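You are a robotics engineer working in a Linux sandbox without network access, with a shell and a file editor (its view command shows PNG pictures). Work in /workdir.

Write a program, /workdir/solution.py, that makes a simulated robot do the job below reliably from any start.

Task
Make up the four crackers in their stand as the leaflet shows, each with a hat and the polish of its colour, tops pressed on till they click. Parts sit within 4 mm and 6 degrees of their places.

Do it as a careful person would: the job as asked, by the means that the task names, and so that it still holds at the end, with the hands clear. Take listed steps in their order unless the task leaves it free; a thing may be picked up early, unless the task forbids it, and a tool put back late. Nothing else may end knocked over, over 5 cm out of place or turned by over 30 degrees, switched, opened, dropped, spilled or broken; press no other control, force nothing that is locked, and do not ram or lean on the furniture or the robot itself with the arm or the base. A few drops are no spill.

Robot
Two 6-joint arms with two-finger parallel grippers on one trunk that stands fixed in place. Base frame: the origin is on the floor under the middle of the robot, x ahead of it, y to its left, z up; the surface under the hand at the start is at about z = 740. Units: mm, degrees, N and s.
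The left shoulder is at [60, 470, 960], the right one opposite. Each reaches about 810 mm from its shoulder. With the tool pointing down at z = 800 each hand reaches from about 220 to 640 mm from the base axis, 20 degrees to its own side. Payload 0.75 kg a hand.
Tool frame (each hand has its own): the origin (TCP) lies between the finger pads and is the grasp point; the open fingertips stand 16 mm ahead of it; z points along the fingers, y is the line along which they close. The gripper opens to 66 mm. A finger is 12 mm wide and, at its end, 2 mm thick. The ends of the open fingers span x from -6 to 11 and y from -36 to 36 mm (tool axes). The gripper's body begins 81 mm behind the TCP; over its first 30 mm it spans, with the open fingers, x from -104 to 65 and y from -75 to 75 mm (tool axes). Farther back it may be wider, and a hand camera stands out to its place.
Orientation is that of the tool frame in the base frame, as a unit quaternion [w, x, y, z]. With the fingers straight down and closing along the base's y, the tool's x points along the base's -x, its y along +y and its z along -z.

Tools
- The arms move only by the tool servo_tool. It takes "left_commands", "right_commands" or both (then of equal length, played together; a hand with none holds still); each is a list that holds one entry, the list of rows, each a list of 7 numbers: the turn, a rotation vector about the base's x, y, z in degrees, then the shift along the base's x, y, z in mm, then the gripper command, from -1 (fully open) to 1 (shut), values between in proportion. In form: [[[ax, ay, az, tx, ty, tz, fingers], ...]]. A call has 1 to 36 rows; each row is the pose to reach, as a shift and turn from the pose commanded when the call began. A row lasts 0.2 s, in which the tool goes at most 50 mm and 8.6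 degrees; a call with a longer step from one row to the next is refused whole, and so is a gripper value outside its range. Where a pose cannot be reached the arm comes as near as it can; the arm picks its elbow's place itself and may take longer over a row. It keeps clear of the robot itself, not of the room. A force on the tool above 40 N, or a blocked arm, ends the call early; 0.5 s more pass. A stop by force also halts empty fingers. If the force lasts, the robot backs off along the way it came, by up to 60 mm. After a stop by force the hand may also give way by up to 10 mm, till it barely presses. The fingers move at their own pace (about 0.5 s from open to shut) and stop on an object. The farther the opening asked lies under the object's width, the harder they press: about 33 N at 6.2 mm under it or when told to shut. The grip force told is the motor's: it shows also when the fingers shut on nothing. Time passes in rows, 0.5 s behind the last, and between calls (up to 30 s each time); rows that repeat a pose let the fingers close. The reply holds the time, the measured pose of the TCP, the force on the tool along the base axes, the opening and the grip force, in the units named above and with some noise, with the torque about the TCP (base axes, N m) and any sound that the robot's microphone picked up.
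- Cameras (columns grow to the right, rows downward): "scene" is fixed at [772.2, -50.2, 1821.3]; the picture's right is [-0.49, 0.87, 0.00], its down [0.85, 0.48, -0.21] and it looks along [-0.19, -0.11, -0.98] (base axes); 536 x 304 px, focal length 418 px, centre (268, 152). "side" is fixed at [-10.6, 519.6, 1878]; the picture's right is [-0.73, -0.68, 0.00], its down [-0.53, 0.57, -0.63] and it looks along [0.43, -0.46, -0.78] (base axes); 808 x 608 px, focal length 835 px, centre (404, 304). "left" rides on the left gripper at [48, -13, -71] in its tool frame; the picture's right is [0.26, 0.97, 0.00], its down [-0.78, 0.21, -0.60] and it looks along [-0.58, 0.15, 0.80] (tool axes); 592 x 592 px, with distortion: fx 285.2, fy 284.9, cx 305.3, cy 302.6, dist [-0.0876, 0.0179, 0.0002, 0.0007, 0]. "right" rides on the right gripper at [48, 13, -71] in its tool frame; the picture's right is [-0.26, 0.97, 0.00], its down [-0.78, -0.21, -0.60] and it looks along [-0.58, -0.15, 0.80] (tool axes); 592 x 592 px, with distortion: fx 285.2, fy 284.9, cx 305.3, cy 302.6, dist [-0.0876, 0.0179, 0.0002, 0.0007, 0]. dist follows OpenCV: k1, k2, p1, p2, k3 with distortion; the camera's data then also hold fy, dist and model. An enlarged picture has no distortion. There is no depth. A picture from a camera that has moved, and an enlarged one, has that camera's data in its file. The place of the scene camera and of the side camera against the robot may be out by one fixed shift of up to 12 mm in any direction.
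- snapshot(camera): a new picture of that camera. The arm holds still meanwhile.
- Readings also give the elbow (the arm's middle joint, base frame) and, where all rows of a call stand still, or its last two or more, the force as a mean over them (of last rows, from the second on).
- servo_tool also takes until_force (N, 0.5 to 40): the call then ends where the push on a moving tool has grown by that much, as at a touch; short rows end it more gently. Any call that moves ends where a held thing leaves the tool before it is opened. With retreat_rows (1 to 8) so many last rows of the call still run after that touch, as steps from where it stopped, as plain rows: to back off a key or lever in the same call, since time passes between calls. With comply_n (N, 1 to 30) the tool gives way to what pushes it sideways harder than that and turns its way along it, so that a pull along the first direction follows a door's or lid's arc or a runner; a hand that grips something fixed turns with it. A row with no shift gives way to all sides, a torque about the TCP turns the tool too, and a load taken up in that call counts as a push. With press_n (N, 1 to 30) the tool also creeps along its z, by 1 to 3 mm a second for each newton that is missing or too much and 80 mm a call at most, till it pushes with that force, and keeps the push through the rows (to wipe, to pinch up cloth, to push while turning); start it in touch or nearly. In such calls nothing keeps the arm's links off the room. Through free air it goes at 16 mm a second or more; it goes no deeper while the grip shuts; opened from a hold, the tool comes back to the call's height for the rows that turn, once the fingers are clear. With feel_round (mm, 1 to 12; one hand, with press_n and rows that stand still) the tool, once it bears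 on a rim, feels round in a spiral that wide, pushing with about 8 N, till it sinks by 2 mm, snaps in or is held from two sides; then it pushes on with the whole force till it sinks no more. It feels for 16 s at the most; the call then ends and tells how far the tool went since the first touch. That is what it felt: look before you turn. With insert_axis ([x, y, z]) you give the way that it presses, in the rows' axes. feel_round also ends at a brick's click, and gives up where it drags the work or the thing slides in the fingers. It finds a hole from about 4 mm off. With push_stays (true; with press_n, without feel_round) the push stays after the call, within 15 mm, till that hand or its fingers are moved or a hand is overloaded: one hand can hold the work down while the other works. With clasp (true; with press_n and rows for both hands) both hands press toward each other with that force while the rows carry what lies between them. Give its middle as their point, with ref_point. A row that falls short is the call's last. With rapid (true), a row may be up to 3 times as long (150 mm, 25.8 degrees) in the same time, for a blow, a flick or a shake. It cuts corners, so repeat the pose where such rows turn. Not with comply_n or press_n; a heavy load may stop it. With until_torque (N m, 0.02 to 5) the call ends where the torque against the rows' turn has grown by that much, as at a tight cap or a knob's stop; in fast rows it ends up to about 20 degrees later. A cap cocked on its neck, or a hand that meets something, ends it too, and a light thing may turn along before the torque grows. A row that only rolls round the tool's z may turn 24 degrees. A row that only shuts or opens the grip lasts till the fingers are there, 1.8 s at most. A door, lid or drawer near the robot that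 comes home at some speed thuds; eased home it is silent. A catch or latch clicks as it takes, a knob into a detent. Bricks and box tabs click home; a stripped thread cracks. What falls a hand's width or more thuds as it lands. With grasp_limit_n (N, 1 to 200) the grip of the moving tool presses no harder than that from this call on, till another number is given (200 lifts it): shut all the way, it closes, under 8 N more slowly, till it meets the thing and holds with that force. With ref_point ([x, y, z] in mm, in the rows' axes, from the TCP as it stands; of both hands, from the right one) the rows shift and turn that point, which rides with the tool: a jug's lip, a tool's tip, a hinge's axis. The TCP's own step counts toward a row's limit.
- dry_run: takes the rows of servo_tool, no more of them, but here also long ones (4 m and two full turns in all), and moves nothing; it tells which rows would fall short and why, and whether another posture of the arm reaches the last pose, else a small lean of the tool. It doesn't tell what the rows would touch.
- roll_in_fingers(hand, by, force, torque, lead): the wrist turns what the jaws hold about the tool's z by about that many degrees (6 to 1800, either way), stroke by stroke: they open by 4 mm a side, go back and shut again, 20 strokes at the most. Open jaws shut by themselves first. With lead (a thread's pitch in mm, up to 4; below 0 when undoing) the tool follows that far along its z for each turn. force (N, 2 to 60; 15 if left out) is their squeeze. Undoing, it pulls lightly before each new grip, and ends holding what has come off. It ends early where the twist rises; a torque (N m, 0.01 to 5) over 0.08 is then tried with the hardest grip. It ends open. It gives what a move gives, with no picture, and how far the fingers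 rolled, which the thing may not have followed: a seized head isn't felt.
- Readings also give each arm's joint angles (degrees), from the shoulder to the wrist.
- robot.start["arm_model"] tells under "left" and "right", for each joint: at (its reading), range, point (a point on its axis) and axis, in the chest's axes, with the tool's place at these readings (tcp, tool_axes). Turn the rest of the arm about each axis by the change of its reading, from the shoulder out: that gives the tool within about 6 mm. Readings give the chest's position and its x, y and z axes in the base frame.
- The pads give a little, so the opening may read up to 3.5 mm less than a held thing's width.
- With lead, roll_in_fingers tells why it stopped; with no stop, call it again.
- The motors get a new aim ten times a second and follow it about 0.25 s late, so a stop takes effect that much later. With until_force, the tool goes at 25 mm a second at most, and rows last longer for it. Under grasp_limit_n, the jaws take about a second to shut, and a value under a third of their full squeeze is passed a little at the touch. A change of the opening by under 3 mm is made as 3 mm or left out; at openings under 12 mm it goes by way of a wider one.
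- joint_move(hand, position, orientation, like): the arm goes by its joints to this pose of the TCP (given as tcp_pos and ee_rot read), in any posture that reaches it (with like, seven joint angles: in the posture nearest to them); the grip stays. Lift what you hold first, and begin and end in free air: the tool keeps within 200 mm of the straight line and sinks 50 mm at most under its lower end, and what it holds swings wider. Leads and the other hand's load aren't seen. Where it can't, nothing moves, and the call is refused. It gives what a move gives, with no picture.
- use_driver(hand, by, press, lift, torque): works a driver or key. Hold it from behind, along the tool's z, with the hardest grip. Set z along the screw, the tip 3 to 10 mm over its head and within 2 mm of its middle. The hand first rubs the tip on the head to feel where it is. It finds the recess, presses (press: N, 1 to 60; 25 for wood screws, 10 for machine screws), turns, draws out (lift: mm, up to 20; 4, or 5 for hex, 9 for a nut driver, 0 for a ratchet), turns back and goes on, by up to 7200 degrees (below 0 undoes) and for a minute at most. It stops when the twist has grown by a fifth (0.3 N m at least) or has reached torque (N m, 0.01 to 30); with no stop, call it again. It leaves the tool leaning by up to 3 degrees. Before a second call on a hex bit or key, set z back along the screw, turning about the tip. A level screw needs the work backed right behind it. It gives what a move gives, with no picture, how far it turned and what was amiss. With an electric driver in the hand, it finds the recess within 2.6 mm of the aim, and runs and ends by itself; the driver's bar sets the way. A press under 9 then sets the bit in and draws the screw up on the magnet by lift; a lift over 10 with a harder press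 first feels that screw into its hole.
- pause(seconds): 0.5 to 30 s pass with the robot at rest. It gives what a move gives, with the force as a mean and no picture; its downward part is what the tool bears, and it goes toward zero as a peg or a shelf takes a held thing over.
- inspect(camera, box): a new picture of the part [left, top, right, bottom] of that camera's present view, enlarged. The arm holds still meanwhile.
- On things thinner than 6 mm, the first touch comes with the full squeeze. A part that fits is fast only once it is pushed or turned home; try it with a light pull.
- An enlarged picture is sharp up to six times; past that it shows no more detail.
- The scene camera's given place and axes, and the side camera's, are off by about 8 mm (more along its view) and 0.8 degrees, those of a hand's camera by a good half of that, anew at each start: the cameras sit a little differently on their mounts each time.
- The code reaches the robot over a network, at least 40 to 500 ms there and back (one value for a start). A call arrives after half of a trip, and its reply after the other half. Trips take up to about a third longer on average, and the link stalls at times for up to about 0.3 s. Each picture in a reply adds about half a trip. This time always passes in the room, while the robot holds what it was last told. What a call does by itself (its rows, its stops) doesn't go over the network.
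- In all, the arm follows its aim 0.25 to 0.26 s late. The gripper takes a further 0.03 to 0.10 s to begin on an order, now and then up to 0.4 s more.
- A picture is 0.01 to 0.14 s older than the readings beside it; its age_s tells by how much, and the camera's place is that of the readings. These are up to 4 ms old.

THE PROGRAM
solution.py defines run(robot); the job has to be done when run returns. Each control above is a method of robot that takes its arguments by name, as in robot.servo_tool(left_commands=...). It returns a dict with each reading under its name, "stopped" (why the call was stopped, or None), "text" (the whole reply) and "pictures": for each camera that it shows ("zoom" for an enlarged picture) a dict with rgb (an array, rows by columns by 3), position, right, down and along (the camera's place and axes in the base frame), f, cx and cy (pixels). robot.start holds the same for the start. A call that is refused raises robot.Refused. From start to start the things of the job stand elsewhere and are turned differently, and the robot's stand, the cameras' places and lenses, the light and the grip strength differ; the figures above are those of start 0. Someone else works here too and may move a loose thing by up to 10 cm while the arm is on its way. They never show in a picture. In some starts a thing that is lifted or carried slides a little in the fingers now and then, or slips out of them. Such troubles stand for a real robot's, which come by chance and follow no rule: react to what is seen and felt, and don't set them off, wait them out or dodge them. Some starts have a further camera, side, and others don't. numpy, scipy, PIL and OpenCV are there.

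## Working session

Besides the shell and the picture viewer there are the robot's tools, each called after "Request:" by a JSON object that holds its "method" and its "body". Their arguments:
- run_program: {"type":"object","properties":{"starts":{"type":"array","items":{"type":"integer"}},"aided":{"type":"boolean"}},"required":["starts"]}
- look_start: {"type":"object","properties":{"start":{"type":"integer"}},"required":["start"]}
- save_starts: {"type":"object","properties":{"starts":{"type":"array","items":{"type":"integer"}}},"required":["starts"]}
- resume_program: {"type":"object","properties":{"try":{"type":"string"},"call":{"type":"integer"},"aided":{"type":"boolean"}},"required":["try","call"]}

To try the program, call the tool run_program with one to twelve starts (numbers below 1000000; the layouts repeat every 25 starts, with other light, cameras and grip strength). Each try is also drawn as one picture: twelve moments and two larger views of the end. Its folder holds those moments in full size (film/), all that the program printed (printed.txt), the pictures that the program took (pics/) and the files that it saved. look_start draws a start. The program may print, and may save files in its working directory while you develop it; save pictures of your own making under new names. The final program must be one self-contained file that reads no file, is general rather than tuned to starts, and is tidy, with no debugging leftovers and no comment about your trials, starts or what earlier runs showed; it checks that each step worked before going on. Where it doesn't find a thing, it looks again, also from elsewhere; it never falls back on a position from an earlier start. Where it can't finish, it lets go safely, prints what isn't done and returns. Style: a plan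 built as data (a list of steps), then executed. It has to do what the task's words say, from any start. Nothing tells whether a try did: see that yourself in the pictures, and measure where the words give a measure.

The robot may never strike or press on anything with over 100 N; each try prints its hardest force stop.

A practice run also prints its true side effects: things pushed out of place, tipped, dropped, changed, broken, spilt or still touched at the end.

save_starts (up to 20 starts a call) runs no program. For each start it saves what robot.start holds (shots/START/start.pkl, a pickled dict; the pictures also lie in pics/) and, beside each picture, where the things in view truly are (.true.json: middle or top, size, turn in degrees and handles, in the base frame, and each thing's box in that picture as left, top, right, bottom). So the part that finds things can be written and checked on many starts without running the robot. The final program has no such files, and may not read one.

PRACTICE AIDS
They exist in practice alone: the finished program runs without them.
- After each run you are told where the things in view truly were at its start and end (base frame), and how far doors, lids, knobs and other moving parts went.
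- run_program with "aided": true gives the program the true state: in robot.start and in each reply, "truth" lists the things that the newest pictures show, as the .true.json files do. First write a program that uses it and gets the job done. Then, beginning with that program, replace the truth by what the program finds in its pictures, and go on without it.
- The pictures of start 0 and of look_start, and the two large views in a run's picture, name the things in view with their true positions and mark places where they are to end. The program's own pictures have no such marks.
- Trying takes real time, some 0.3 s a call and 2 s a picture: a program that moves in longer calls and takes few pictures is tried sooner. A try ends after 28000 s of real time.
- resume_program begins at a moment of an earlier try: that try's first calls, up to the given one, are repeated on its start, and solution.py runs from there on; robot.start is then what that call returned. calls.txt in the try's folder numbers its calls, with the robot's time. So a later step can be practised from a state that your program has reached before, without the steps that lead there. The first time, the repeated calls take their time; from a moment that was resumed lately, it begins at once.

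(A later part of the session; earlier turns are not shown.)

```bash
cd /workdir; cat src/f_plan.py src/g_crackers.py
```

```text
# ------------------------------------------------------------------------------------ planning


@dataclass(frozen=True)
class Handling:
    """How a kind of part is held, and how it goes into its host. Heights in the stand count from a socket's floor."""

    bites: tuple  # heights on the part at which it may be gripped; only the first does for fitting it
    width: float  # its width there
    squeeze: float
    host: str
    seat: float  # where its lower end comes to rest
    mouth: float  # where it enters its host
    clear: float  # what it has to pass over on its way there
    drop: float  # about how far over its seat it is let go, so that the fingers stay off the host


HANDLING = {"base": Handling((77, 95), 48, 12, "stand", 0, 26, 26, 0),
            "hat": Handling((41,), 32, 8, "base", 66, 102, 102, 8),
            "polish": Handling((58,), 14, 12, "hat", 66, 114, 114, 4),
            "top": Handling((36, 14, 102, 110), 48, 14, "base", 88.7, 102, 132, 0)}
BACK_OFF, LIFT, HOVER = 55.0, 35.0, 20.0
CRUISE = TABLE + 110  # long ways keep over anything loose, wherever it may have got to
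TRUNK = Thing("trunk", BLACK, Pose(), Shape(slab((-200, -700, 500), (183, 700, 846), BLACK)))


def packed(low, high, radius=11.0):
    """Spheres that cover the faces of a box."""
    axes = [np.linspace(a + 0.7 * radius, b - 0.7 * radius, int((b - a) / (1.9 * radius)) + 1) for a, b in zip(low, high)]
    return [(*point, radius) for point in itertools.product(*axes) if any(v in (a[0], a[-1]) for v, a in zip(point, axes))]


HAND_BODY = np.array(packed((-20, -76, -104), (20, 76, -75)) + packed((-115, -27, -142), (-58, 27, -92))
                     + packed((-42, -26, -140), (22, 26, -100)) + [(0, 0, z, 34) for z in (-150, -175, -200)])
CAMERA_BODY = np.array([(52, -13, -82, 17), (38, -10, -92, 13), (24, -6, -100, 13)])
FINGER_SKIN = np.vstack([np.linspace(FINGER[i], FINGER[j], 6) for i, j in ((0, 3), (2, 4), (1, 6), (2, 8))]
                        + [FINGER[5:], FINGER[[5, 6, 7]] / 2 + FINGER[[8, 7, 8]] / 2])


def finger_skin(opening):
    return np.vstack([(FINGER_SKIN + opening / 2 * Y) * [1, side, 1] for side in (1, -1)])


def part_spheres(thing):
    """Small spheres on a part's skin, in its own frame."""
    heights = np.linspace(4, thing.height - 4, int(thing.height / 16) + 2)
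    return np.array([(*(heading(a) * (thing.radius - 4) + h * Z), 4.5) for a in range(0, 360, 30) for h in heights])


def gaps(centres, radii, things, floor):
    """For each row of spheres, how near it comes to the floor and the things (40 at the most)."""
    gap = np.minimum((centres[..., 2] - radii).min(1) - floor, 40)
    for thing in things:
        near = np.nonzero(((centres - thing.middle) ** 2).sum(-1) < (thing.shape.reach + 25 + radii) ** 2)
        np.minimum.at(gap, near[0], distance(thing, centres[near]) - radii[near[1]])
    return gap


def clearance(arm, angles, opening, things, touchable=(), load=None, floor=TABLE):
    """How near the arm comes to anything at each set of angles.

    The fingers and the load, a part given in the tool's frame, may touch the touchable things.
    """
    tool, (elbow, wrist, _, _) = arm.pose_at(angles), links(angles + arm.errors[:6])
    body, things = np.vstack([HAND_BODY, CAMERA_BODY * [1, arm.side, 1, 1]]), [*things, TRUNK]
    forearm = arm.shoulder + wrist[:, None] + (elbow - wrist)[:, None] * np.linspace(0.1, 0.8, 6)[:, None]
    gap = gaps(np.hstack([tool(body[:, :3]), forearm]), np.r_[body[:, 3], np.full(6, 42)], things, floor)
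    skin, others = finger_skin(opening), [thing for thing in things if thing not in touchable]
    gap = np.minimum(gap, gaps(tool(skin), np.zeros(len(skin)), others, floor - 3))
    if load:
        spheres = part_spheres(load)
        gap = np.minimum(gap, gaps(tool(load.pose(spheres[:, :3])), spheres[:, 3], others, floor))
    return gap


def route(arm, goal, things):
    """A path of joint angles to the goal that keeps clear of the things, going up and in where it has to."""
    load = arm.held and arm.held.at(arm.grasp)
    if not np.isfinite(goal).all():
        raise Trouble(f"the {arm.name} arm does not reach there")

    def room(a, b, floor=TABLE):
        return clearance(arm, np.array([a, *between(a, b, 14)]), max(arm.grip, arm.opening), things, (), load, floor)

    def detours(end):
        need = min(room(end, end).min() - 2, 16)
        vias = [np.clip(end + [0, -lift - 0.9 * fold, fold, 0, 0, 0], LOWEST - 10, HIGHEST + 5)
                for lift in (0, 5, 12, 22, 35) for fold in (0, 10, 25)]
        return [via for via in vias if room(via, via, CRUISE).min() >= 22 and room(end, via).min() >= need]

    def effort(path):
        return sum(np.abs((b - a) * [1, 1.5, 1, 0.3, 0.3, 0.2]).max() for a, b in zip([arm.angles, *path], path))

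    for path in sorted(([a, b, goal] for a, b in itertools.product(detours(arm.angles), detours(goal))), key=effort):
        if room(*path[:2], CRUISE).min() >= 22:
            return [b for a, b in zip([arm.angles, *path], path) if np.abs(b - a).max() > 0.01]
    raise Trouble(f"the {arm.name} arm has no free way")


def grasps(kind):
    """The ways to hold a part, as its pose in the tool's frame; what speaks against each; which do for fitting it."""
    bites, tilts = HANDLING[kind].bites, (0, 15, 30, 40, 48, 55, 62, 69, 76, 83, 90, 100, 110, 120, 130, 140, 150)
    ways = [way for way in itertools.product(bites, (0, 7), tilts, (0, 180)) if kind != "top" or way[0] > 60 or way[2] >= 40]
    bite, shallow, tilt, flip = np.array(ways, float).T
    poses = (hand_pose(np.outer(bite, Z), 0, tilt) @ Pose(about(Z, flip), -about(Z, flip) @ BITE - np.outer(shallow, Z))).inv
    costs = 0.8 * (flip > 0) + 0.3 * np.searchsorted(np.sort(np.abs(np.subtract(bites, bites[0]))), np.abs(bite - bites[0]))
    return poses, costs + 0.6 * shallow + (tilt / 90) ** 2, (bite == bites[0]) & (shallow == 0)


def wide_enough(kind):
    return min(HANDLING[kind].width + 18, 62)


@dataclass(eq=False)
class Station:
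    """A pose at which a part is taken up or put down, with what is around it there."""

    pose: Pose
    around: list
    hosts: tuple = ()
    rise: float = LIFT  # how far straight up it has to go from there

    def rate(self, arm, thing, grasp):
        """For each grasp: what speaks against using it here, and the tool's pose at the best spin about the part."""
        spins = Pose(about(Z, np.arange(0, 360, 6)))
        tools = self.pose @ spins[None] @ grasp.inv[:, None]
        stops = np.stack([arm.angles_for(tools.shifted(shift)) for shift in (0, -BACK_OFF * tools.axis, self.rise * Z)], 2)
        able = within_limits(stops).all(2) & (np.ptp(stops, axis=2).max(2) < 50) & (tools.axis[..., 2] < -0.1)
        strain = np.maximum((LOWEST + [0, 0, 23, 60, 21, 20] - stops) / [9, 9, 20, 60, 14, 20], 0) ** 2
        strain += np.maximum((stops - HIGHEST + [0, 6, 25, 60, 15, 20]) / [9, 3, 20, 60, 15, 20], 0) ** 2
        cost, here = np.full(able.shape, np.inf), thing.at(self.pose)
        if able.any():
            gap = clearance(arm, stops[able].reshape(-1, 6), wide_enough(thing.kind), [*self.around, here], [here, *self.hosts])
            gap = gap.reshape(-1, 3).min(1)
            cost[able] = np.where(gap > 2, strain[able].sum(2).max(1) + (np.maximum(16 - gap, 0) / 6) ** 2, np.inf)
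        best = cost.argmin(1)
        return cost.min(1), tools[np.arange(len(best)), best]


def free_places(arms, thing, around, count, lying=False):
    """Stations on the table for a part, the roomy ones and those within easy reach first."""
    grid = np.stack(np.meshgrid(np.arange(290.0, 620, 15), np.arange(-600.0, 400, 15), [TABLE + 20]), -1).reshape(-1, 3)
    room = np.min([distance(other, grid) for other in around], 0) - (thing.height / 2 if lying else thing.radius)
    far = np.array([length(grid - arm.shoulder) for arm in arms])
    merit = np.minimum(room, 70) - np.maximum(far.max(0) - 650, 0) / 8 - np.maximum(far.min(0) - 600, 0) / 3
    points = []
    for k in np.argsort(-merit):
        if room[k] > 18 and len(points) < count and all(length(grid[k] - point) > 70 for point in points):
            points.append(grid[k])
    ways = resting_ways(thing)
    return [Station(way.shifted(point * [1, 1, 0]), around) for point in points for way in (ways[1::4] if lying else ways[:1])]


@dataclass
class Carry:
    """One arm takes a part to a station, on a way that costs so much in all. Pick is the tool's pose at the part."""

    thing: Thing
    arm: Arm
    pick: Pose
    station: Station
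    cost: float


class Planner:
    """Finds how to take one part to its goal, by way of free places on the table if need be."""

    RELAY = 4.0

    def __init__(self, arms, thing, around, goal):
        self.arms, self.thing, self.source, self.goal = arms, thing, Station(thing.pose, around), goal
        self.grasps, self.costs, fitting = grasps(thing.kind)
        self.ratings, self.useful = {}, np.ones(len(self.costs), bool)
        at_source = self.rated(self.source)[0]
        self.useful = fitting
        self.useful = np.isfinite(at_source).any(0) | np.isfinite(self.rated(goal)[0]).any(0)

    def rated(self, station):
        """For each arm and grasp, the cost and the tool's pose at a station."""
        if station not in self.ratings:
            costs, tools = np.full((2, len(self.costs)), np.inf), []
            for cost, arm in zip(costs, self.arms):
                cost[self.useful], poses = station.rate(arm, self.thing, self.grasps[self.useful])
                tools.append(poses)
            self.ratings[station] = costs, tools
        return self.ratings[station]

    def chain(self, *relays):
        """The first carry of the way through these stations."""
        stations = self.source, *relays, self.goal
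        legs = [self.rated(a)[0] + self.rated(b)[0] + self.costs for a, b in zip(stations, stations[1:])]
        side, k = np.unravel_index(legs[0].argmin(), legs[0].shape)
        cost = sum(leg.min() for leg in legs) + self.RELAY * len(relays)
        return Carry(self.thing, self.arms[side], self.rated(self.source)[1][side][k], stations[1], cost)

    def first_carry(self, keep_off=(), direct=True):
        """The first carry of the cheapest way, whose relays keep off some further things."""
        best, relays = self.chain(), []
        if not direct:
            best.cost = np.inf
        least = self.rated(self.source)[0].min() + self.rated(self.goal)[0].min()
        if not np.isfinite(least):
            return best
        for lying, bearable in ((False, 6), (True, 10))[:1 + self.thing.lying]:
            for relay in free_places(self.arms, self.thing, [*self.source.around, *keep_off], 3 if lying else 10, lying):
                if best.cost > least + bearable + 0.3 * len(relays):
                    relays.append(relay)
                    best = min(best, self.chain(relay), key=lambda carry: carry.cost)
        return min(best, best, *[self.chain(*pair) for pair in itertools.permutations(relays, 2)], key=lambda carry: carry.cost)


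# --------------------------------------------------------------------------------- the crackers


def upright(thing):
    return Pose(swing(thing.pose.axis, Z) @ thing.pose.R, thing.middle - thing.shape.middle[2] * Z)


class Crackers:
    """Which parts are in their places, where the others belong, and which to move next."""

    AWKWARD = 14.0  # a way that costs more than this is worth clearing

    def __init__(self, world):
        self.world, self.fitted = world, {}

    def loose(self):
        return [thing for thing in self.world.around(*self.fitted.values()) if thing.kind in PARTS]

    def host(self, kind, colour):
        return self.fitted.get((HANDLING[kind].host, colour), self.world.stand)

    def seat(self, kind, colour):
        host = self.host(kind, colour)
        floor = SOCKETS[colour] if host is self.world.stand else -HANDLING[host.kind].seat * Z
        return host.pose @ Pose(p=floor + HANDLING[kind].seat * Z)

    def review(self):
        """A fitted part that has turned up elsewhere is loose again; one that hasn't is in its place."""
        for (kind, colour), part in list(self.fitted.items()):
            if part in self.world.known and length(part.pose.p - self.seat(kind, colour).p) > 40:
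                del self.fitted[kind, colour]
            elif part not in self.world.known and self.world.stand in self.world.known:
                self.world.put(part, self.seat(kind, colour), HOST_SPREAD * 2)

    def to_come(self, kind):
        """The parts that may stand in the sockets by the time that it is this kind's turn."""
        return [Thing(earlier, colour, self.seat(earlier, colour))
                for earlier in PARTS[:PARTS.index(kind) + 1] for colour in COLOURS]

    def colour_of(self, thing):
        if thing.colour in COLOURS:
            return thing.colour
        return min(COLOURS, key=lambda colour: length(self.seat(thing.kind, colour).p - thing.middle))

    def goal(self, thing, colour, around):
        how, seat = HANDLING[thing.kind], self.seat(thing.kind, colour)
        hosts = [self.world.stand] + [part for (_, its), part in self.fitted.items() if its == colour]
        return Station(seat.shifted(how.drop * Z), around, hosts, how.clear - how.seat - how.drop + HOVER)

    def walled_in(self, thing):
        """Whether the crackers, as they grow, would make this part much harder to get at."""
        fixed = [other for other in self.world.known if other.kind not in PARTS]
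        poses, costs, _ = grasps(thing.kind)

        def cost(around):
            return min((Station(thing.pose, around).rate(arm, thing, poses)[0] + costs).min() for arm in self.world.arms)

        return distance(self.world.stand, thing.middle) < 200 and cost(fixed + self.to_come(thing.kind)) > cost(fixed) + 3

    def way_in(self, thing, colour, without=None):
        around = self.world.around(thing, without)
        return Planner(self.world.arms, thing, around, self.goal(thing, colour, around)).first_carry()

    def way_aside(self, thing, without=None):
        around = self.world.around(thing, without)
        fixed = [other for other in around if other.kind not in PARTS]
        planner = Planner(self.world.arms, thing, around, self.goal(thing, self.colour_of(thing), fixed))
        return planner.first_carry([thing, *self.to_come(thing.kind)], direct=False)

    def cleared(self, thing, way):
        """The first carry of a part's way or, where loose parts block that way, one that moves such a part aside."""
        best = way(None)
        if best.cost > self.AWKWARD:
            ends = np.array([thing.middle, best.station.pose.p])
            near = sorted((other for other in self.loose() if other is not thing), key=lambda other: distance(other, ends).min())
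            for other in [other for other in near if distance(other, ends).min() < 150][:5]:
                eased = min(way(other).cost, 100) + Planner.RELAY
                if eased < best.cost:
                    aside = self.way_aside(other)
                    best = min(best, replace(aside, cost=eased + aside.cost), key=lambda carry: carry.cost)
        if not np.isfinite(best.cost):
            raise Trouble(f"{thing} is out of reach")
        return best

    def next_to_fit(self, kind, colour):
        """The next carry toward fitting a part."""
        parts = [thing for thing in self.loose() if thing.kind == kind and thing.colour in (colour, PINK)]
        if not parts:
            raise Trouble(f"no such {kind} is to be seen")
        if len(parts) > 1:
            parts.sort(key=lambda thing: self.way_in(thing, colour).cost)
        return self.cleared(parts[0], lambda without: self.way_in(parts[0], colour, without))

    def next_to_free(self):
        """The next carry toward leaving no part where the crackers would wall it in, or None."""
        for thing in self.loose():
            if self.walled_in(thing):
                return self.cleared(thing, lambda without: self.way_aside(thing, without))
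        return None
```

```bash
cd /workdir; cat src/h_job.py; cat dev/x_dbg.py; cat dev/replay.py
```

```text
# ------------------------------------------------------------------------------------- the job

# Where the hands go to look the table over: bearing from the shoulder (inward), reach, height, roll and lean.
LOOKOUTS = ((40, 330, 1040, 0, 0), (70, 380, 1020, -35, 12), (40, 500, 1020, 30, -12), (5, 400, 1030, -20, 10))
HOST_SPREAD = np.array([1, 1, 0.4, 0.4, 0.4, 0.4])  # how far a host may have been pushed since the last look


def backed(tool, by):
    return tool.shifted(-by * tool.axis)


class Job:
    """What the arms do. Each action looks whether it has worked, and raises Trouble if it hasn't."""

    def __init__(self, robot):
        self.world = World(robot)
        self.crackers = Crackers(self.world)
        self.way_back = {}  # for an arm that is among the things, the pose to which it can go straight back

    def park(self, *arms):
        for arm in arms:
            if np.abs(arm.angles - arm.parked).max() > 8:
                arm.follow(route(arm, arm.parked, self.world.known))

    def travel(self, arm, pose):
        self.park(*[other for other in self.world.arms if other is not arm])
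        arm.follow(route(arm, arm.angles_for(pose), self.world.known))

    def survey(self):
        self.park(*self.world.arms)
        self.world.survey(self.crackers.fitted.values())
        self.crackers.review()

    def look_around(self, everywhere=False):
        """Looks the table over with the hands' cameras: from everywhere, or till nothing is lost."""
        for arm, (inward, reach, height, roll, lean) in itertools.product(self.world.arms, LOOKOUTS):
            if everywhere or self.world.lost:
                azimuth = -arm.side * inward
                pose = hand_pose((arm.shoulder + reach * heading(azimuth)) * [1, 1, 0] + height * Z, azimuth, 0)
                self.travel(arm, pose @ Pose(about(X, lean) @ about(Z, roll)))
                self.world.look(arm, seeking=True)
                self.crackers.review()

    def watch(self, arm, *things):
        """Looks at the things and at what the hand holds; all have to be about where they are believed."""
        for thing, presence in self.world.look(arm, things).items():
            if presence < MISSING and (thing in things or thing is arm.held):
                self.world.forget(thing)
                raise Trouble(f"{thing} is not where it was")

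    def take(self, carry):
        thing, arm, how = carry.thing, carry.arm, HANDLING[carry.thing.kind]
        hold, lead = thing.pose.inv @ carry.pick, np.zeros(3)
        arm.grip = wide_enough(thing.kind)
        self.travel(arm, backed(carry.pick, BACK_OFF))
        self.way_back[arm] = arm.pose
        self.watch(arm, thing)
        for _ in range(3):
            arm.move(backed(thing.pose @ hold, 28))
            self.watch(arm, thing)
            arm.move((thing.pose @ hold).shifted(lead))
            self.watch(arm, thing)
            miss = arm.pose(BITE) - (thing.pose @ hold)(BITE)
            if length(miss) < 3.8:
                break
            lead = np.clip(lead - 0.6 * miss, -4, 4)
        arm.set_grip(0, how.squeeze)
        if not how.width - 12 < arm.opening < how.width + 4:
            raise Trouble(f"the fingers closed to {arm.opening:.0f} mm on {thing}")
        arm.held, arm.grasp = thing, arm.pose.inv @ thing.pose
        self.world.forget(thing)
        self.way_back[arm] = arm.pose.shifted(LIFT * Z)
        self.go_back(arm)
        self.watch(arm)

    def go_back(self, arm):
        arm.move(self.way_back.pop(arm))

    def let_go(self, arm, pose, spread):
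        thing, arm.held = arm.held, None
        self.world.put(thing, pose, spread)
        self.way_back[arm] = backed(arm.pose, BACK_OFF)
        arm.set_grip(wide_enough(thing.kind))
        self.go_back(arm)
        self.watch(arm, thing)

    def placing(self, arm, *stations):
        """The pose, spin included, at which the arm can best put what it holds at one of the stations."""
        costs, tools = min((station.rate(arm, arm.held, arm.grasp[None]) for station in stations), key=lambda rating: rating[0][0])
        if not np.isfinite(costs[0]):
            raise Trouble(f"{arm.held} lies so in the fingers that it cannot be put there")
        return tools[0] @ arm.grasp

    def set_down(self, arm, *stations):
        place = self.placing(arm, *stations)
        self.travel(arm, place.shifted(LIFT * Z) @ arm.grasp.inv)
        self.way_back[arm] = arm.pose
        self.watch(arm)
        arm.move(place.shifted(12 * Z) @ arm.grasp.inv)
        self.watch(arm)
        arm.move(place.shifted(-1.5 * Z) @ arm.grasp.inv, 8)
        self.let_go(arm, place, resting_spread(arm.held.at(place), 3))

    def enter(self, arm, mouth):
        """Steers the held part's end over a mouth by the light joints, then lowers it in by the shoulder alone."""
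        end = arm.grasp.p
        for tolerance in (0.5, 0.6, 0.7, 0.8, 1.0, 1.3, np.inf):
            slopes, way = levers(arm.angles + arm.errors[:6], end), mouth - arm.pose(end)
            aside = (way - slopes[1] * min(way[2], 0) / slopes[1, 2])[:2]
            if length(aside) < tolerance:
                break
            ease = np.array([0.1, 0, 0, 1, 1, 0])
            change = ease * np.linalg.lstsq((slopes[:, :2] * ease[:, None]).T, aside, rcond=None)[0]
            arm.step(change * (length(slopes * change[:, None]) > 0.25))
        arm.step(np.eye(6)[1] * (way[2] - 7) / slopes[1, 2])

    def press(self, arm):
        """Presses the held top down, harder and harder, till it clicks or slides in the fingers."""
        angles, start, aside = arm.angles, arm.pose(BITE), np.zeros(3)
        for push in np.arange(2.0, 32, 2):
            moved = arm.pose(BITE) - start
            if arm.clicked or moved[2] < -12:
                break
            aside -= 0.3 * moved * [1, 1, 0]
            arm.bear(angles, aside - push * Z, min(HANDLING["top"].squeeze + 1.5 * push, 30))
        arm.bear(arm.angles, np.zeros(3), HANDLING["top"].squeeze)

    def insert(self, arm, colour):
        thing, how, host = arm.held, HANDLING[arm.held.kind], self.crackers.host(arm.held.kind, colour)
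        planned, depth = self.placing(arm, self.crackers.goal(thing, colour, self.world.known)), how.mouth - how.seat

        def seat():
            return self.crackers.seat(thing.kind, colour)

        def over_seat(height):
            return Pose(swing(planned.axis, Z) @ planned.R, seat().p + height * Z) @ arm.grasp.inv

        def height():
            return arm.pose(arm.grasp.p)[2] - seat().p[2]

        def watch():
            self.world.put(host, host.pose if host is self.world.stand else upright(host), HOST_SPREAD)
            self.watch(arm, host)

        def fingers_free(height):
            skin = np.vstack([finger_skin(opening) for opening in np.linspace(arm.opening, wide_enough(thing.kind), 4)])
            return not how.drop or distance(host, over_seat(height)(skin)).min() > 3

        self.travel(arm, over_seat(how.clear - how.seat + HOVER))
        self.way_back[arm], arm.clicked = arm.pose, False
        watch()
        for _ in range(6):
            arm.move(over_seat(depth + 7), 8)
            watch()
            if height() > depth + 2:
                self.enter(arm, seat().p + depth * Z)
                watch()
                if height() < depth - 3.5:
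                    break
            arm.move(over_seat(depth + HOVER + 4))
            watch()
        else:
            raise Trouble(f"{thing} does not go into its place")
        drop = next((height for height in range(20) if fingers_free(height)), 20)
        for _ in range(3):
            arm.move(over_seat(drop), 8)
            watch()
            if height() < drop + 4:
                break
        self.crackers.fitted[thing.kind, colour] = thing
        if thing.kind == "top":
            self.press(arm)
        self.let_go(arm, over_seat(0) @ arm.grasp, [1.5, 1.5, 3, 1, 1, 0.01])

    def carry_out(self, carry, colour=None):
        self.take(carry)
        if carry.station.hosts:
            self.insert(carry.arm, colour)
        else:
            self.set_down(carry.arm, carry.station)

    def find(self):
        """Finds everything. The views from all sides also show how the arms differ from their readings."""
        self.survey()
        self.look_around(everywhere=True)
        if self.world.lost:
            raise Trouble(f"{self.world.lost[0]} is not to be seen")

    def free(self):
        """Sets aside the parts that would be out of reach behind the crackers."""
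        for _ in self.world.things:
            carry = self.crackers.next_to_free()
            if carry is None:
                return
            self.carry_out(carry)

    def fit(self, kind, colour):
        for _ in range(6):
            self.carry_out(self.crackers.next_to_fit(kind, colour), colour)
            if (kind, colour) in self.crackers.fitted:
                return
        raise Trouble(f"the {kind} gets no nearer to its place")

    def withdraw(self, arm):
        """Takes the hand out from among the things, holding on only to what it carries."""
        arm.step(np.zeros(6))
        if arm.held and (arm.opening < HANDLING[arm.held.kind].width - 12 or arm.held in self.crackers.fitted.values()):
            arm.held = None
        if not arm.held and arm.grip == 0:
            arm.set_grip(min(arm.opening + 18, WIDE_OPEN))
        if arm in self.way_back:
            self.go_back(arm)

    def recover(self):
        """After trouble: gets the hands clear and empty, and finds out where things are now."""
        for arm in self.world.arms:
            self.withdraw(arm)
        self.survey()
        for arm in self.world.arms:
            if arm.held:
                around = self.world.known + self.crackers.to_come("top") * (self.world.stand in self.world.known)
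                try:
                    self.set_down(arm, *free_places(self.world.arms, arm.held, around, 12))
                except Trouble:
                    self.set_down(arm, *free_places(self.world.arms, arm.held, around, 6, lying=True))
        self.look_around()

    def finish(self):
        self.park(*self.world.arms)


@dataclass(frozen=True)
class Step:
    """An action of the Job, and the part that it is for."""

    action: str
    kind: str = None
    colour: int = None

    def __str__(self):
        return self.action + (f" the {self.kind} of the {COLOURS[self.colour]} cracker" if self.kind else "")


def make_plan(job):
    """The leaflet's steps. In each, the socket that is hardest to reach comes first."""
    order = sorted(COLOURS, key=lambda colour: -min(length(job.crackers.seat("base", colour).p - arm.shoulder)
                                                   for arm in job.world.arms))
    return [Step("free"), *[Step("fit", kind, colour) for kind in PARTS for colour in order], Step("finish")]


def attempt(job, step, errors):
    """Carries out a step, recovering from trouble and trying again. Tells whether it got done."""
    for count in range(8):
        try:
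            if count:
                job.recover()
            if (step.kind, step.colour) not in job.crackers.fitted:
                getattr(job, step.action)(*(step.kind, step.colour) if step.kind else ())
            return True
        except errors as trouble:
            print(f"{step}: {trouble}")
    return False


def run(robot):
    job, errors = Job(robot), (Trouble, robot.Refused)
    attempt(job, Step("find"), errors)
    for step in make_plan(job):
        attempt(job, step, errors)


# ---- development layer (never part of the final program)
import pickle, time, traceback, os
np.set_printoptions(precision=1, suppress=True, linewidth=200)
T0 = time.time(); N = dict(call=0, look=0); LOG = open('log.txt', 'w')
def log(*a):
    print(f"[{N['call']}]", *a, file=LOG, flush=True)
def say(*a):
    log(*a); print(f"[{N['call']}]", *a, flush=True)
class Spy:
    def __init__(s, r): s.r = r; s.start = r.start; s.Refused = r.Refused; s.last = None
    def __getattr__(s, name):
        f = getattr(s.r, name)
        def g(**k):
            rep = f(**k); N['call'] += 1; s.last = rep
            odd = {x: rep[x] for x in rep if x not in s.start and 'mean' not in x and 'joints allow' not in x}
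            if rep.get('stopped') or (odd and name == 'servo_tool'): log('   !!', name, rep.get('stopped'), odd, [l for l in rep['text'].split('\n') if not l.startswith(('clock','left','right','chest'))])
            if name in ('snapshot',): s.pic = rep['pictures']
            return rep
        return g
def _overlay(view, cam, things, im, col, others=()):
    for t in things:
        o = Outline(view, cam, t, [x for x in list(things) + list(others) if x is not t], spacing=4)
        if len(o):
            for u in o.drawn(view, cam, t.pose)[0] + .5:
                if 0 <= u[0] < im.shape[1] and 0 <= u[1] < im.shape[0]: im[int(u[1]), int(u[0])] = col
    return im
def _short(t): return (COLOURS.get(t.colour, '')[:2] + t.kind[0]) if t.kind in PARTS else t.kind
_look = World.look
def look(self, arm, focus=(), seeking=False):
    before = arm.pose; rel = [arm.pose.inv(t.pose.p) for t in focus]; g0 = arm.grasp; t0 = time.process_time()
    state = pickle.dumps(dict(errors=[a.errors for a in self.arms], cov=self.covariance, things=[(t.kind, t.colour, t.pose.R, t.pose.p, t in self.known) for t in self.things],
                              arm=arm.name, mount=(arm.mount.R, arm.mount.p), told=(arm.told_mount.R, arm.told_mount.p), opening=arm.opening, focus=[self.things.index(t) for t in focus],
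                              held=arm.held and (self.things.index(arm.held), arm.grasp.R, arm.grasp.p), looked=arm.looked_from))
    v = _look(self, arm, focus, seeking)
    t1 = time.process_time(); N['look'] += 1
    view = View.of(arm.robot.pic[arm.name]); im = view.image.astype(np.uint8)[:, :, ::-1].copy()
    pickle.dump((state, arm.robot.pic[arm.name]), open(f"L{N['call']:04d}.pkl", 'wb'))
    r = arm.riders(); near = [t for t in self.known if arm.camera().inv(t.middle)[2] > 0]
    _overlay(view, arm.camera(), near, im, (0, 255, 255), r); _overlay(view, arm.camera(), r[1:], im, (255, 255, 0), near + r[:1])
    cv2.imwrite(f"L{N['call']:04d}.jpg", im, [1, 92])
    s = f"   look {arm.name[0]} {t1 - t0:.1f}s jump {before.twist_to(arm.pose)[:3]} " + ' '.join(f"{_short(t)}:{q*100:.0f}" for t, q in v.items() if t in focus or t is arm.held or q < .35)
    for t, a in zip(focus, rel): s += f" | {_short(t)} moved {arm.pose.inv(t.pose.p) - a} at {t.pose.p} ax {t.pose.axis[:2] * 57.3}"
    if arm.held: s += f" | grasp d {g0.twist_to(arm.grasp)} end {arm.pose(arm.grasp.p)}"
    log(s); return v
World.look = look
_move = Arm.move
def move(self, pose, pace=12.0):
    d = self.pose.twist_to(pose); _move(self, pose, pace); log(f"   move {self.name[0]} by {d[:3]} miss {pose.twist_to(self.pose)[:3]} F {self.force} op {self.opening}")
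Arm.move = move
_step = Arm.step
def step(self, change):
    a, e = self.angles, self.pose(self.grasp.p); want = self.pose_at(a + change)(self.grasp.p); _step(self, change)
    log(f"   step {np.array2string(change, precision=2)} by {want - e} miss {self.pose(self.grasp.p) - want} dq miss {np.array2string(self.angles - a - change, precision=2)} F {self.force}")
Arm.step = step
_grip = Arm.set_grip
def set_grip(self, opening, force=200):
    _grip(self, opening, force); log(f"   grip {opening} {force} -> {self.opening} ff {self.robot.last[self.name + '_finger_force']}")
Arm.set_grip = set_grip
_bear = Arm.bear
def bear(self, angles, force, squeeze):
    _bear(self, angles, force, squeeze); log(f"   bear {force} sq {squeeze} moved {self.pose_at(angles).twist_to(self.pose)} F {self.force} open {self.opening} {'CLICK' if self.clicked else ''}")
Arm.bear = bear
_route = route
def route(arm, goal, things):
    t0 = time.process_time(); p = _route(arm, goal, things); log(f"   route {arm.name[0]} {time.process_time() - t0:.1f}s", *[q.round() for q in p]); return p
def _wrap(name, text):
    f = getattr(Job, name)
    def g(self, *a, **k):
        if name == 'take': save_state(self)
        log(f"{name} {text(*a)} t={time.time() - T0:.0f}"); return f(self, *a, **k)
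    setattr(Job, name, g)
def _carry(c):
    g = c.pick.inv @ c.thing.pose; b = g.inv(BITE)
    return f"{c.thing} {c.thing.middle} {c.arm.name} tilt {angle_between(g.axis, -Z):.0f} bite {b[2]:.0f}{' shallow' if length(b[:2]) > 1 else ''}{' flip' if g.axis[0] > 0.01 else ''} cost {c.cost:.1f} to {c.station.pose.p}"
_wrap('take', _carry)
_wrap('set_down', lambda a, *st: f"{st[0].pose.p}")
_wrap('insert', lambda c, col: f"{COLOURS[col]}")
_wrap('recover', lambda: "")
_survey = World.survey
def survey(self, fitted):
    t0 = time.process_time(); _survey(self, fitted); log(f"survey {time.process_time() - t0:.0f}s lost", [str(t) for t in self.lost])
World.survey = survey
ARM_KEYS = 'errors more_sag more_play aim grip looked_from pictures angles'.split()
def save_state(job):
    w = job.world; P = lambda p: (p.R, p.p)
    pickle.dump(dict(start=job.first, arms=[{k: getattr(a, k) for k in ARM_KEYS} | dict(told=P(a.told_mount)) for a in w.arms], cov=w.covariance, scene=w.scene.errors,
                     things=[P(t.pose) for t in w.things], known=[w.things.index(t) for t in w.known], fitted={k: w.things.index(t) for k, t in job.crackers.fitted.items()}), open(f"S{N['call']:04d}.pkl", 'wb'))
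RESUME = None
_init = Job.__init__
def init(self, robot):
    global JOB; JOB = self
    st = RESUME and pickle.load(open(RESUME, 'rb'))
    if st: robot.start = st['start']; N['call'] = int(RESUME[-8:-4])
    _init(self, robot); self.first = robot.start
    if st:
        w = self.world; rep = robot.pause(seconds=0.5); w.covariance, w.scene.errors = st['cov'], st['scene']
        for a, d in zip(w.arms, st['arms']):
            a.told_mount = Pose(*d.pop('told')); a.__dict__.update(d); a.read(rep)
        for t, p in zip(w.things, st['things']): t.pose = Pose(*p)
        w.known = [w.things[i] for i in st['known']]; self.crackers.fitted.update({k: w.things[i] for k, i in st['fitted'].items()})
        self.find = lambda: None
        if any(k[0] == 'base' for k in st['fitted']): self.free = lambda: None
Job.__init__ = init
_print = print
def print(*a, **k):
    if k: return _print(*a, **k)
    log('TROUBLE', *a); _print(f"[{N['call']}]", *a, flush=True)
def report(world):
    for t in world.known: log(f"   {t} {t.middle} ax {t.pose.axis[:2] * 57.3}")
    for a in world.arms: log('  ', a.name, 'errors', a.errors, 'mountq', a.mount_quality, 'more', a.more_sag * 10, a.more_play * 10)
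_run = run
def run(robot):
    try: _run(Spy(robot))
    finally: log('END', f't={time.time() - T0:.0f}'); report(JOB.world)
exec(open('/workdir/dev/lib.py').read())
def load_look(path, startno=0):
    state,pic=pickle.load(open(path,'rb')); st=pickle.loads(state)
    class R:
        start=start(startno%40)
        def snapshot(self,camera): return {'pictures':{camera:pic}}
    w=World(R())
    for a,e in zip(w.arms,st['errors']): a.errors=e
    arm=[a for a in w.arms if a.name==st['arm']][0]
    arm.mount,arm.told_mount,arm.opening,arm.looked_from=Pose(*st['mount']),Pose(*st['told']),st['opening'],st['looked']
    w.covariance=st['cov']
    for t,(k,c,R_,p,kn) in zip(w.things,st['things']):
        t.pose=Pose(R_,p)
        if kn: w.known.append(t)
    if st['held']: arm.held,arm.grasp=w.things[st['held'][0]],Pose(*st['held'][1:])
    view=View.of(pic); reading=view.pose@arm.told_mount.inv
    arm.angles=joint_angles(reading.shifted(-arm.shoulder))
    return w,arm,view,[w.things[i] for i in st['focus']]
```

```bash
cd /workdir; ls runs/ | tail -5; ls runs/023_start0 | grep -v "^L\|^S"; ls runs/023_start0/film; grep -E "^\[[0-9]+\] (take|TROUBLE|END|insert|set_down)" runs/023_start0/log.txt | cut -c1-150
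```

```text
021_start1
022_start0
022_start3
023_start0
023_start3
calls.txt
film
film.png
log.txt
pics
printed.txt
solution.py
00_0s.png
01_73s.png
02_128s.png
03_207s.png
04_330s.png
05_459s.png
06_723s.png
07_953s.png
08_1175s.png
09_1448s.png
10_1696s.png
11_2048s.png
[28] take gold base [ 710. -388.  791.] right tilt 55 bite 77 cost 0.4 to [647.9 -40.9 747.8] t=94
[37] insert gold t=118
[50] take blue base [371.1 -11.9 791. ] left tilt 48 bite 77 cost 0.4 to [646.9  39.2 747.8] t=150
[64] insert blue t=180
[111] TROUBLE fit the base of the blue cracker: blue base does not go into its place
[124] set_down [290. -90. 740.] t=302
[132] take blue base [292.2 -89.2 791. ] left tilt 48 bite 77 cost 0.4 to [647.1  39.5 747. ] t=328
[141] insert blue t=344
[194] TROUBLE fit the base of the blue cracker: blue base does not go into its place
[207] set_down [290. -60. 740.] t=474
[215] take blue base [293.7 -60.8 791. ] left tilt 55 bite 77 cost 0.4 to [647.1  39.5 747. ] t=500
[224] insert blue t=516
[271] TROUBLE fit the base of the blue cracker: blue base does not go into its place
[284] set_down [305.  60. 740.] t=645
[292] take blue base [306.5  60.2 791. ] left tilt 48 bite 77 cost 0.4 to [647.2  39.6 746.9] t=671
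[301] insert blue t=686
[313] take green base [642.6 173.5 790.9] left tilt 30 bite 77 cost 4.3 to [305.  60. 740.] t=716
[322] set_down [305.  60. 740.] t=733
[330] take green base [305.6  60.3 791. ] right tilt 40 bite 77 cost 0.2 to [ 649.1 -120.7  747.7] t=757
[341] insert green t=789
[395] TROUBLE fit the base of the green cracker: green base does not go into its place
[408] set_down [335.  60. 740.] t=938
[417] take green base [336.7  59.7 791. ] right tilt 40 bite 77 cost 0.2 to [ 648.7 -121.6  748.1] t=968
[426] insert green t=985
[434] TROUBLE fit the base of the green cracker: the right arm cannot go straight to where it should
[447] set_down [365.  15. 740.] t=1035
[455] take green base [364.2  16.1 791. ] right tilt 40 bite 77 cost 0.2 to [ 648.6 -121.7  748.1] t=1078
[464] insert green t=1097
[492] take red base [ 501.6 -271.8  791.1] right tilt 30 bite 77 cost 0.1 to [ 649.2 -201.5  748.8] t=1167
[501] insert red t=1186
[516] take the hat [480.8 -17.8 764.4] right tilt 55 bite 41 cost 0.4 to [648.2 -41.3 821.4] t=1223
[525] insert gold t=1242
[537] take the hat [543.8 -12.2 764.1] left tilt 48 bite 41 cost 0.4 to [647.9  39.5 821. ] t=1276
[547] insert blue t=1301
[564] take the hat [ 404.3 -359.6  764. ] right tilt 40 bite 41 cost 0.2 to [ 650.2 -122.5  821.2] t=1346
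[574] insert green t=1370
[592] take the hat [ 484.7 -484.4  764. ] right tilt 30 bite 41 cost 0.1 to [ 651.1 -202.9  821. ] t=1420
[601] insert red t=1437
[615] take gold polish [ 624.  -378.8  772.5] right tilt 55 bite 58 cost 0.6 to [649.5 -41.6 818. ] t=1469
[624] insert gold t=1484
[638] take blue polish [ 639.3 -313.6  772.3] right tilt 76 bite 58 cost 3.5 to [647.7  36.4 818.6] t=1520
[647] insert blue t=1536
[699] TROUBLE fit the polish of the blue cracker: blue polish does not go into its place
[713] set_down [380. -30. 740.] t=1656
[722] take blue polish [321.2  91.7 772.9] left tilt 55 bite 58 cost 0.4 to [644.3  37.9 818.1] t=1680
[733] insert blue t=1703
[745] take green polish [ 615.8 -421.4  772.6] right tilt 40 bite 58 cost 0.2 to [ 649.7 -119.8  818.1] t=1737
[755] insert green t=1761
[769] take red polish [539.5 174.9 772.7] left tilt 0 bite 58 cost 4.1 to [320.  30. 740.] t=1803
[779] set_down [320.  30. 740.] t=1826
[787] take red polish [320.9  29.9 773. ] right tilt 30 bite 58 cost 0.1 to [ 649.4 -199.4  820.9] t=1845
[797] insert red t=1870
[811] take gold top [419.9 156.9 764. ] left tilt 48 bite 36 cost 5.4 to [290.  15. 740.] t=1915
[825] set_down [290.  15. 740.] t=1943
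[834] take gold top [292.1  15.7 799. ] right tilt 55 bite 36 cost 0.5 to [649.6 -41.4 835.9] t=1976
[845] insert gold t=2001
[863] take blue top [ 699.5 -590.2  763.9] right tilt 55 bite 36 cost 5.1 to [335.  75. 740.] t=2071
[872] set_down [335.  75. 740.] t=2091
[881] take blue top [336.2  77.  798.9] left tilt 55 bite 36 cost 0.4 to [647.6  39.3 835.9] t=2123
[896] insert blue t=2157
[896] TROUBLE fit the top of the blue cracker: blue top lies so in the fingers that it cannot be put there
[909] set_down [350.  75. 740.] t=2187
[909] set_down [231.  75. 764.] t=2187
[917] take blue top [366.4  60.4 764. ] left tilt 55 bite 36 cost 0.4 to [647.6  39.3 835.9] t=2216
[919] TROUBLE fit the top of the blue cracker: blue top is not where it was
[932] take blue top [398.4 100.6 799. ] left tilt 48 bite 36 cost 0.4 to [647.3  39.5 835.9] t=2239
[945] insert blue t=2265
[963] take green top [ 411.5 -180.1  764.1] right tilt 48 bite 36 cost 0.6 to [ 649.1 -121.5  836.1] t=2336
[977] insert green t=2365
[998] take red top [574.8 271.  763.5] left tilt 83 bite 36 cost 5.6 to [306.   0. 764.] t=2446
[1008] set_down [306.   0. 764.] t=2471
[1016] take red top [366.9  -6.2 763.8] right tilt 69 bite 36 cost 0.7 to [ 650.1 -201.7  836.2] t=2492
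[1026] insert red t=2514
[1053] END t=2607
```

View /workdir/runs/023_start0/film.png

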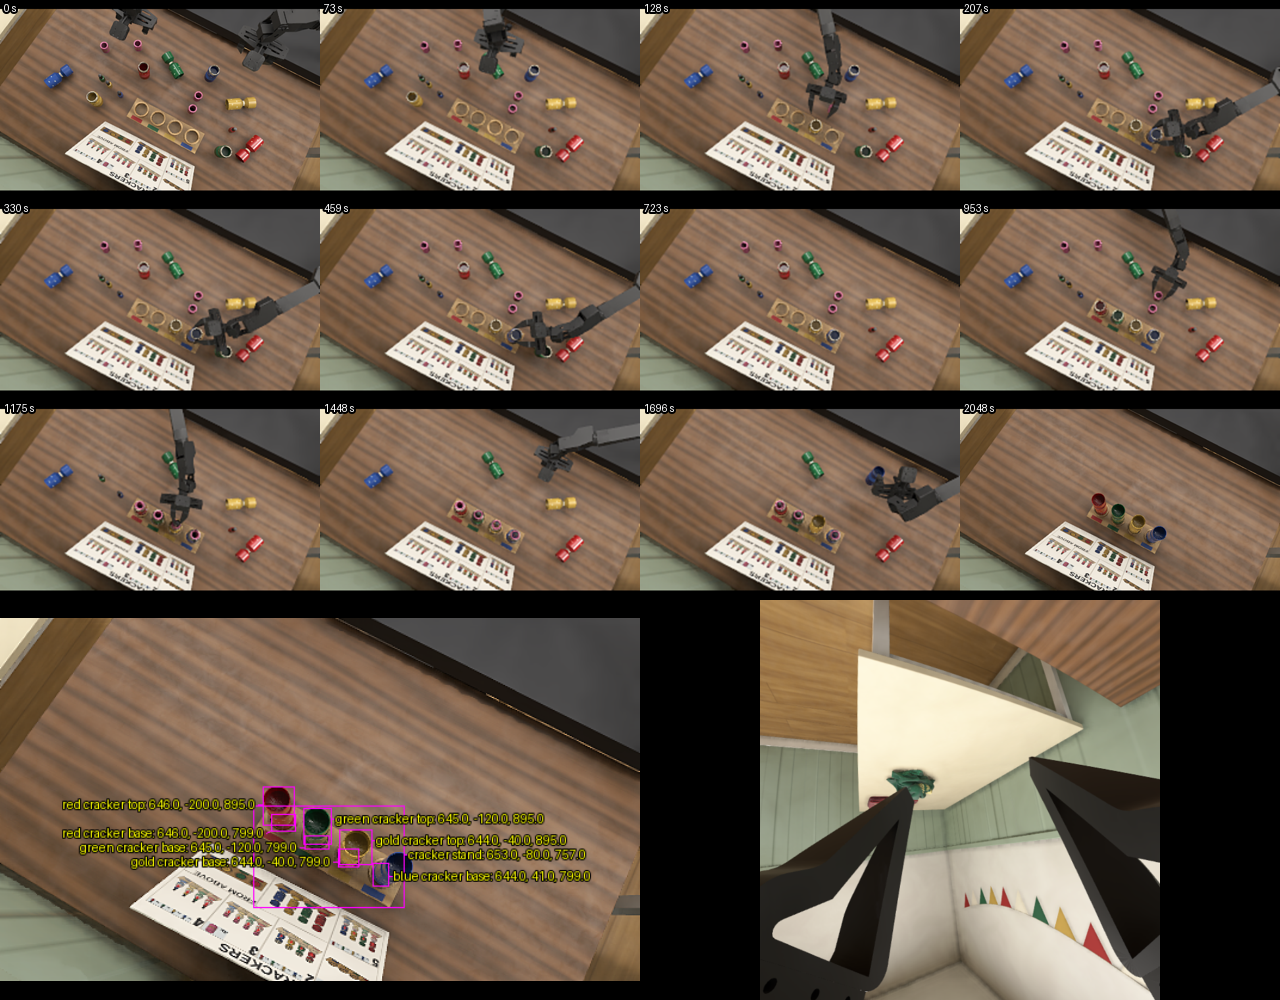

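```bash
cd /workdir; awk -F'[][]' '$2>=647 && $2<=680' runs/023_start0/log.txt | cut -c1-230 | head -50
```

```text
[647]    look r 0.1s jump [0.2 0.5 0.4] blp:78 | grasp d [-0.7 -0.3  0.8  0.3 -0.6 -1.1] end [ 637.8 -315.6  771.7]
[647] insert blue t=1536
[647]    route r 0.3s [ 31.  39.  85. -98.  62. 134.] [ 45.  56.  40. -74.  22.  81.] [ 45.  61.  40. -74.  22.  81.]
[649]    look r 0.1s jump [ 0.7 -0.1 -0. ] blp:83 h:95 | h moved [ 0.1  1.1 -0.7] at [647.1  38.  814.7] ax [ 0.  -0.1] | grasp d [-0.4  0.3  0.2 -0.1  0.5  0.3] end [650.1  36.2 879.6]
[650]    move r by [ -3.6   1.8 -10. ] miss [-1.2 -0.9 -6.4] F [ 0.5  1.4 -0.3] op 13.3
[651]    look r 0.1s jump [0.4 0.1 0. ] blp:90 h:63 | h moved [ 0.4  0.1 -0.7] at [647.2  38.3 814.5] ax [0.5 0.9] | grasp d [-0.2  0.   0.5 -0.  -0.1  0.1] end [646.4  37.1 863.3]
[652]    move r by [ 0.6  1.1 23.1] miss [ 0.4  0.3 -1.9] F [ 0.8 -0.4 -2.7] op 13.3
[653]    look r 0.1s jump [0.6 0.4 0.5] blp:82 | h moved [ 0.8 -0.3 -0.9] at [647.4  38.7 814.5] ax [ 0. -0.] | grasp d [ 0.4  0.1 -1.2 -0.   0.9  0.1] end [647.2  38.7 885. ]
[654]    move r by [ -0.7  -0.2 -15.6] miss [-0.4  1.   0.7] F [1.3 0.5 1.1] op 13.3
[655]    look r 0.1s jump [ 2.   0.9 -1.4] blp:87 h:85 | h moved [-0.7 -0.1 -4.9] at [645.5  37.8 814.9] ax [-0.2 -0.2] | grasp d [-0.3 -0.   1.4 -0.  -1.6 -0.1] end [650.4  41.3 868.8]
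[656]    step [0.29 0.   0.   5.99 2.81 0.  ] by [-5.1 -3.  -8.4] miss [-0.4  0.1  0.2] dq miss [ 0.05 -0.11  0.22 -0.39 -0.01  0.19] F [-1.8 -2.1  1.4]
[657]    step [-0.02  0.    0.   -0.43  0.    0.  ] by [ 0.7 -0.6  0.6] miss [ 1.  -0.4  1.8] dq miss [-0.04 -0.03 -0.13 -0.28  0.   -0.1 ] F [ 2.5  2.8 -1.4]
[658]    step [0.04 0.   0.   0.77 0.18 0.  ] by [-1.   0.3 -1.1] miss [ 0.6 -0.4 -0.1] dq miss [-0.09  0.01  0.03 -0.17 -0.19 -0.  ] F [-0.3  0.  -1.2]
[659]    step [0.   0.43 0.   0.   0.   0.  ] by [-0.5 -0.5 -5.9] miss [0.3 0.5 4.6] dq miss [ 0.04 -0.34  0.   -0.1   0.04 -0.1 ] F [-1.5 -1.3  3.5]
[660]    look r 0.1s jump [0.8 0.4 0.3] blp:88 h:78 | h moved [ 1.   0.  -1.5] at [644.8  37.7 814.7] ax [-0.  -0.1] | grasp d [ 0.3  0.1 -1.5 -0.   1.6  0.1] end [645.3  37.3 860.9]
[661]    move r by [-4.5  3.4 25.7] miss [ 0.2  2.2 -5.3] F [ 4.2  4.6 -3.7] op 13.3
[662]    look r 0.1s jump [ 0.1  0.  -0. ] blp:85 h:89 | h moved [-0.5  0.1  0.8] at [645.7  38.2 814.9] ax [0.1 0. ] | grasp d [ 0.3 -0.1  0.1  0.1 -0.7 -0.3] end [645.   39.2 881.1]
[663]    move r by [  1.5  -1.6 -11.1] miss [-0.8 -0.7 -1.6] F [-1.3  0.   1. ] op 13.3
[664]    look r 0.1s jump [ 0.8  0.5 -0.2] blp:88 h:86 | h moved [ 0.3 -0.2 -1.7] at [645.1  37.9 814.9] ax [-0.  -0.1] | grasp d [-0.6  0.1  0.7 -0.1  0.2  0.3] end [646.4  38.2 868.6]
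[665]    step [0.04 0.   0.   0.81 0.22 0.  ] by [-0.9  0.1 -1. ] miss [-0.9 -0.9 -1.3] dq miss [ 0.05 -0.12  0.3   0.36  0.2  -0.42] F [-2.1 -2.3  0.1]
[666]    step [-0.05  0.    0.   -1.04 -0.54  0.  ] by [0.7 0.8 1.3] miss [ 1.4 -0.8  1.3] dq miss [-0.18 -0.03 -0.14  0.31 -0.23 -0.32] F [ 0.7  1.2 -0.3]
[667]    step [ 0.04  0.    0.    0.75 -0.    0.  ] by [-1.2  0.9 -0.9] miss [ 0.  -0.3 -0.1] dq miss [-0.03 -0.03  0.02  0.26 -0.05 -0.3 ] F [-0.1 -0.6 -0.5]
[668]    step [0.   0.89 0.   0.   0.   0.  ] by [ -1.1  -1.1 -12.1] miss [0.3 0.4 4.5] dq miss [ 0.02 -0.32 -0.1   0.52  0.01 -0.77] F [-3.1 -1.8  4.2]
[669]    look r 0.1s jump [0.6 0.3 0.4] blp:86 h:73 | h moved [ 0.9 -0.1 -1. ] at [644.7  37.9 814.7] ax [ 0. -0.] | grasp d [ 0.8  0.3 -2.5 -0.   2.2  0.2] end [642.9  37.  860.6]
[670]    move r by [-1.8 -0.3 25.7] miss [-1.7  0.2 -3.2] F [ 6.   4.9 -3.1] op 13.3
[671]    look r 0.1s jump [0.7 0.5 0.3] blp:81 | h moved [ 0.5 -0.2 -1. ] at [644.7  37.8 814.7] ax [-0. -0.] | grasp d [-0.2 -0.1  2.   0.1 -2.8 -0.3] end [645.4  38.9 883.5]
[672]    move r by [  2.2  -0.3 -13.5] miss [ 1.5 -0.1  3. ] F [-4.  -2.9  0.7] op 13.3
[673]    look r 0.1s jump [ 0.1  0.5 -0.3] blp:84 h:88 | h moved [-0.4 -0.4  0. ] at [645.3  38.  814.8] ax [ 0.1 -0.1] | grasp d [ 0.   0.   0.2 -0.  -0.3  0.1] end [647.1  38.5 872.4]
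[674]    step [0.05 0.   0.   1.01 0.28 0.  ] by [-1.2  0.2 -1.3] miss [-0.3 -0.8 -0.1] dq miss [-0.04 -0.2   0.31  0.22 -0.04 -0.26] F [-1.4 -1.8 -0.2]
[675]    step [-0.02  0.    0.   -0.52 -0.36  0.  ] by [0.2 0.7 0.8] miss [ 0.8 -0.9  0.1] dq miss [-0.08 -0.02  0.03 -0.07  0.    0.  ] F [ 1.1  2.1 -0.7]
[676]    step [ 0.    0.    0.    0.26 -0.17  0.  ] by [-0.5  0.8 -0.3] miss [-0.4  0.  -0.6] dq miss [-0.   -0.01 -0.01  0.63 -0.04 -0.6 ] F [ 0.9  1.4 -1.5]
[677]    step [0.   1.12 0.   0.   0.   0.  ] by [ -1.3  -1.3 -15.1] miss [0.6 0.3 3.8] dq miss [-0.02 -0.24 -0.09  0.09 -0.06 -0.32] F [-2.4 -3.7  5. ]
[678]    look r 0.1s jump [0.6 0.5 0.4] blp:82 h:74 | h moved [ 1.  -0.2 -1. ] at [644.9  37.9 814.5] ax [-0.1 -0.1] | grasp d [ 0.4  0.3 -2.9 -0.1  3.6  0.4] end [642.8  37.2 860.4]
[679]    move r by [-2.4 -0.7 25.8] miss [-0.1  1.2 -3.9] F [ 4.7  5.7 -2.8] op 13.3
[680]    look r 0.1s jump [0.5 0.3 0.1] blp:85 | h moved [ 0.2 -0.3 -0.7] at [644.9  37.8 814.5] ax [ 0. -0.] | grasp d [-0.5 -0.2  2.   0.1 -3.6 -0.4] end [647.2  39.7 882.9]
```

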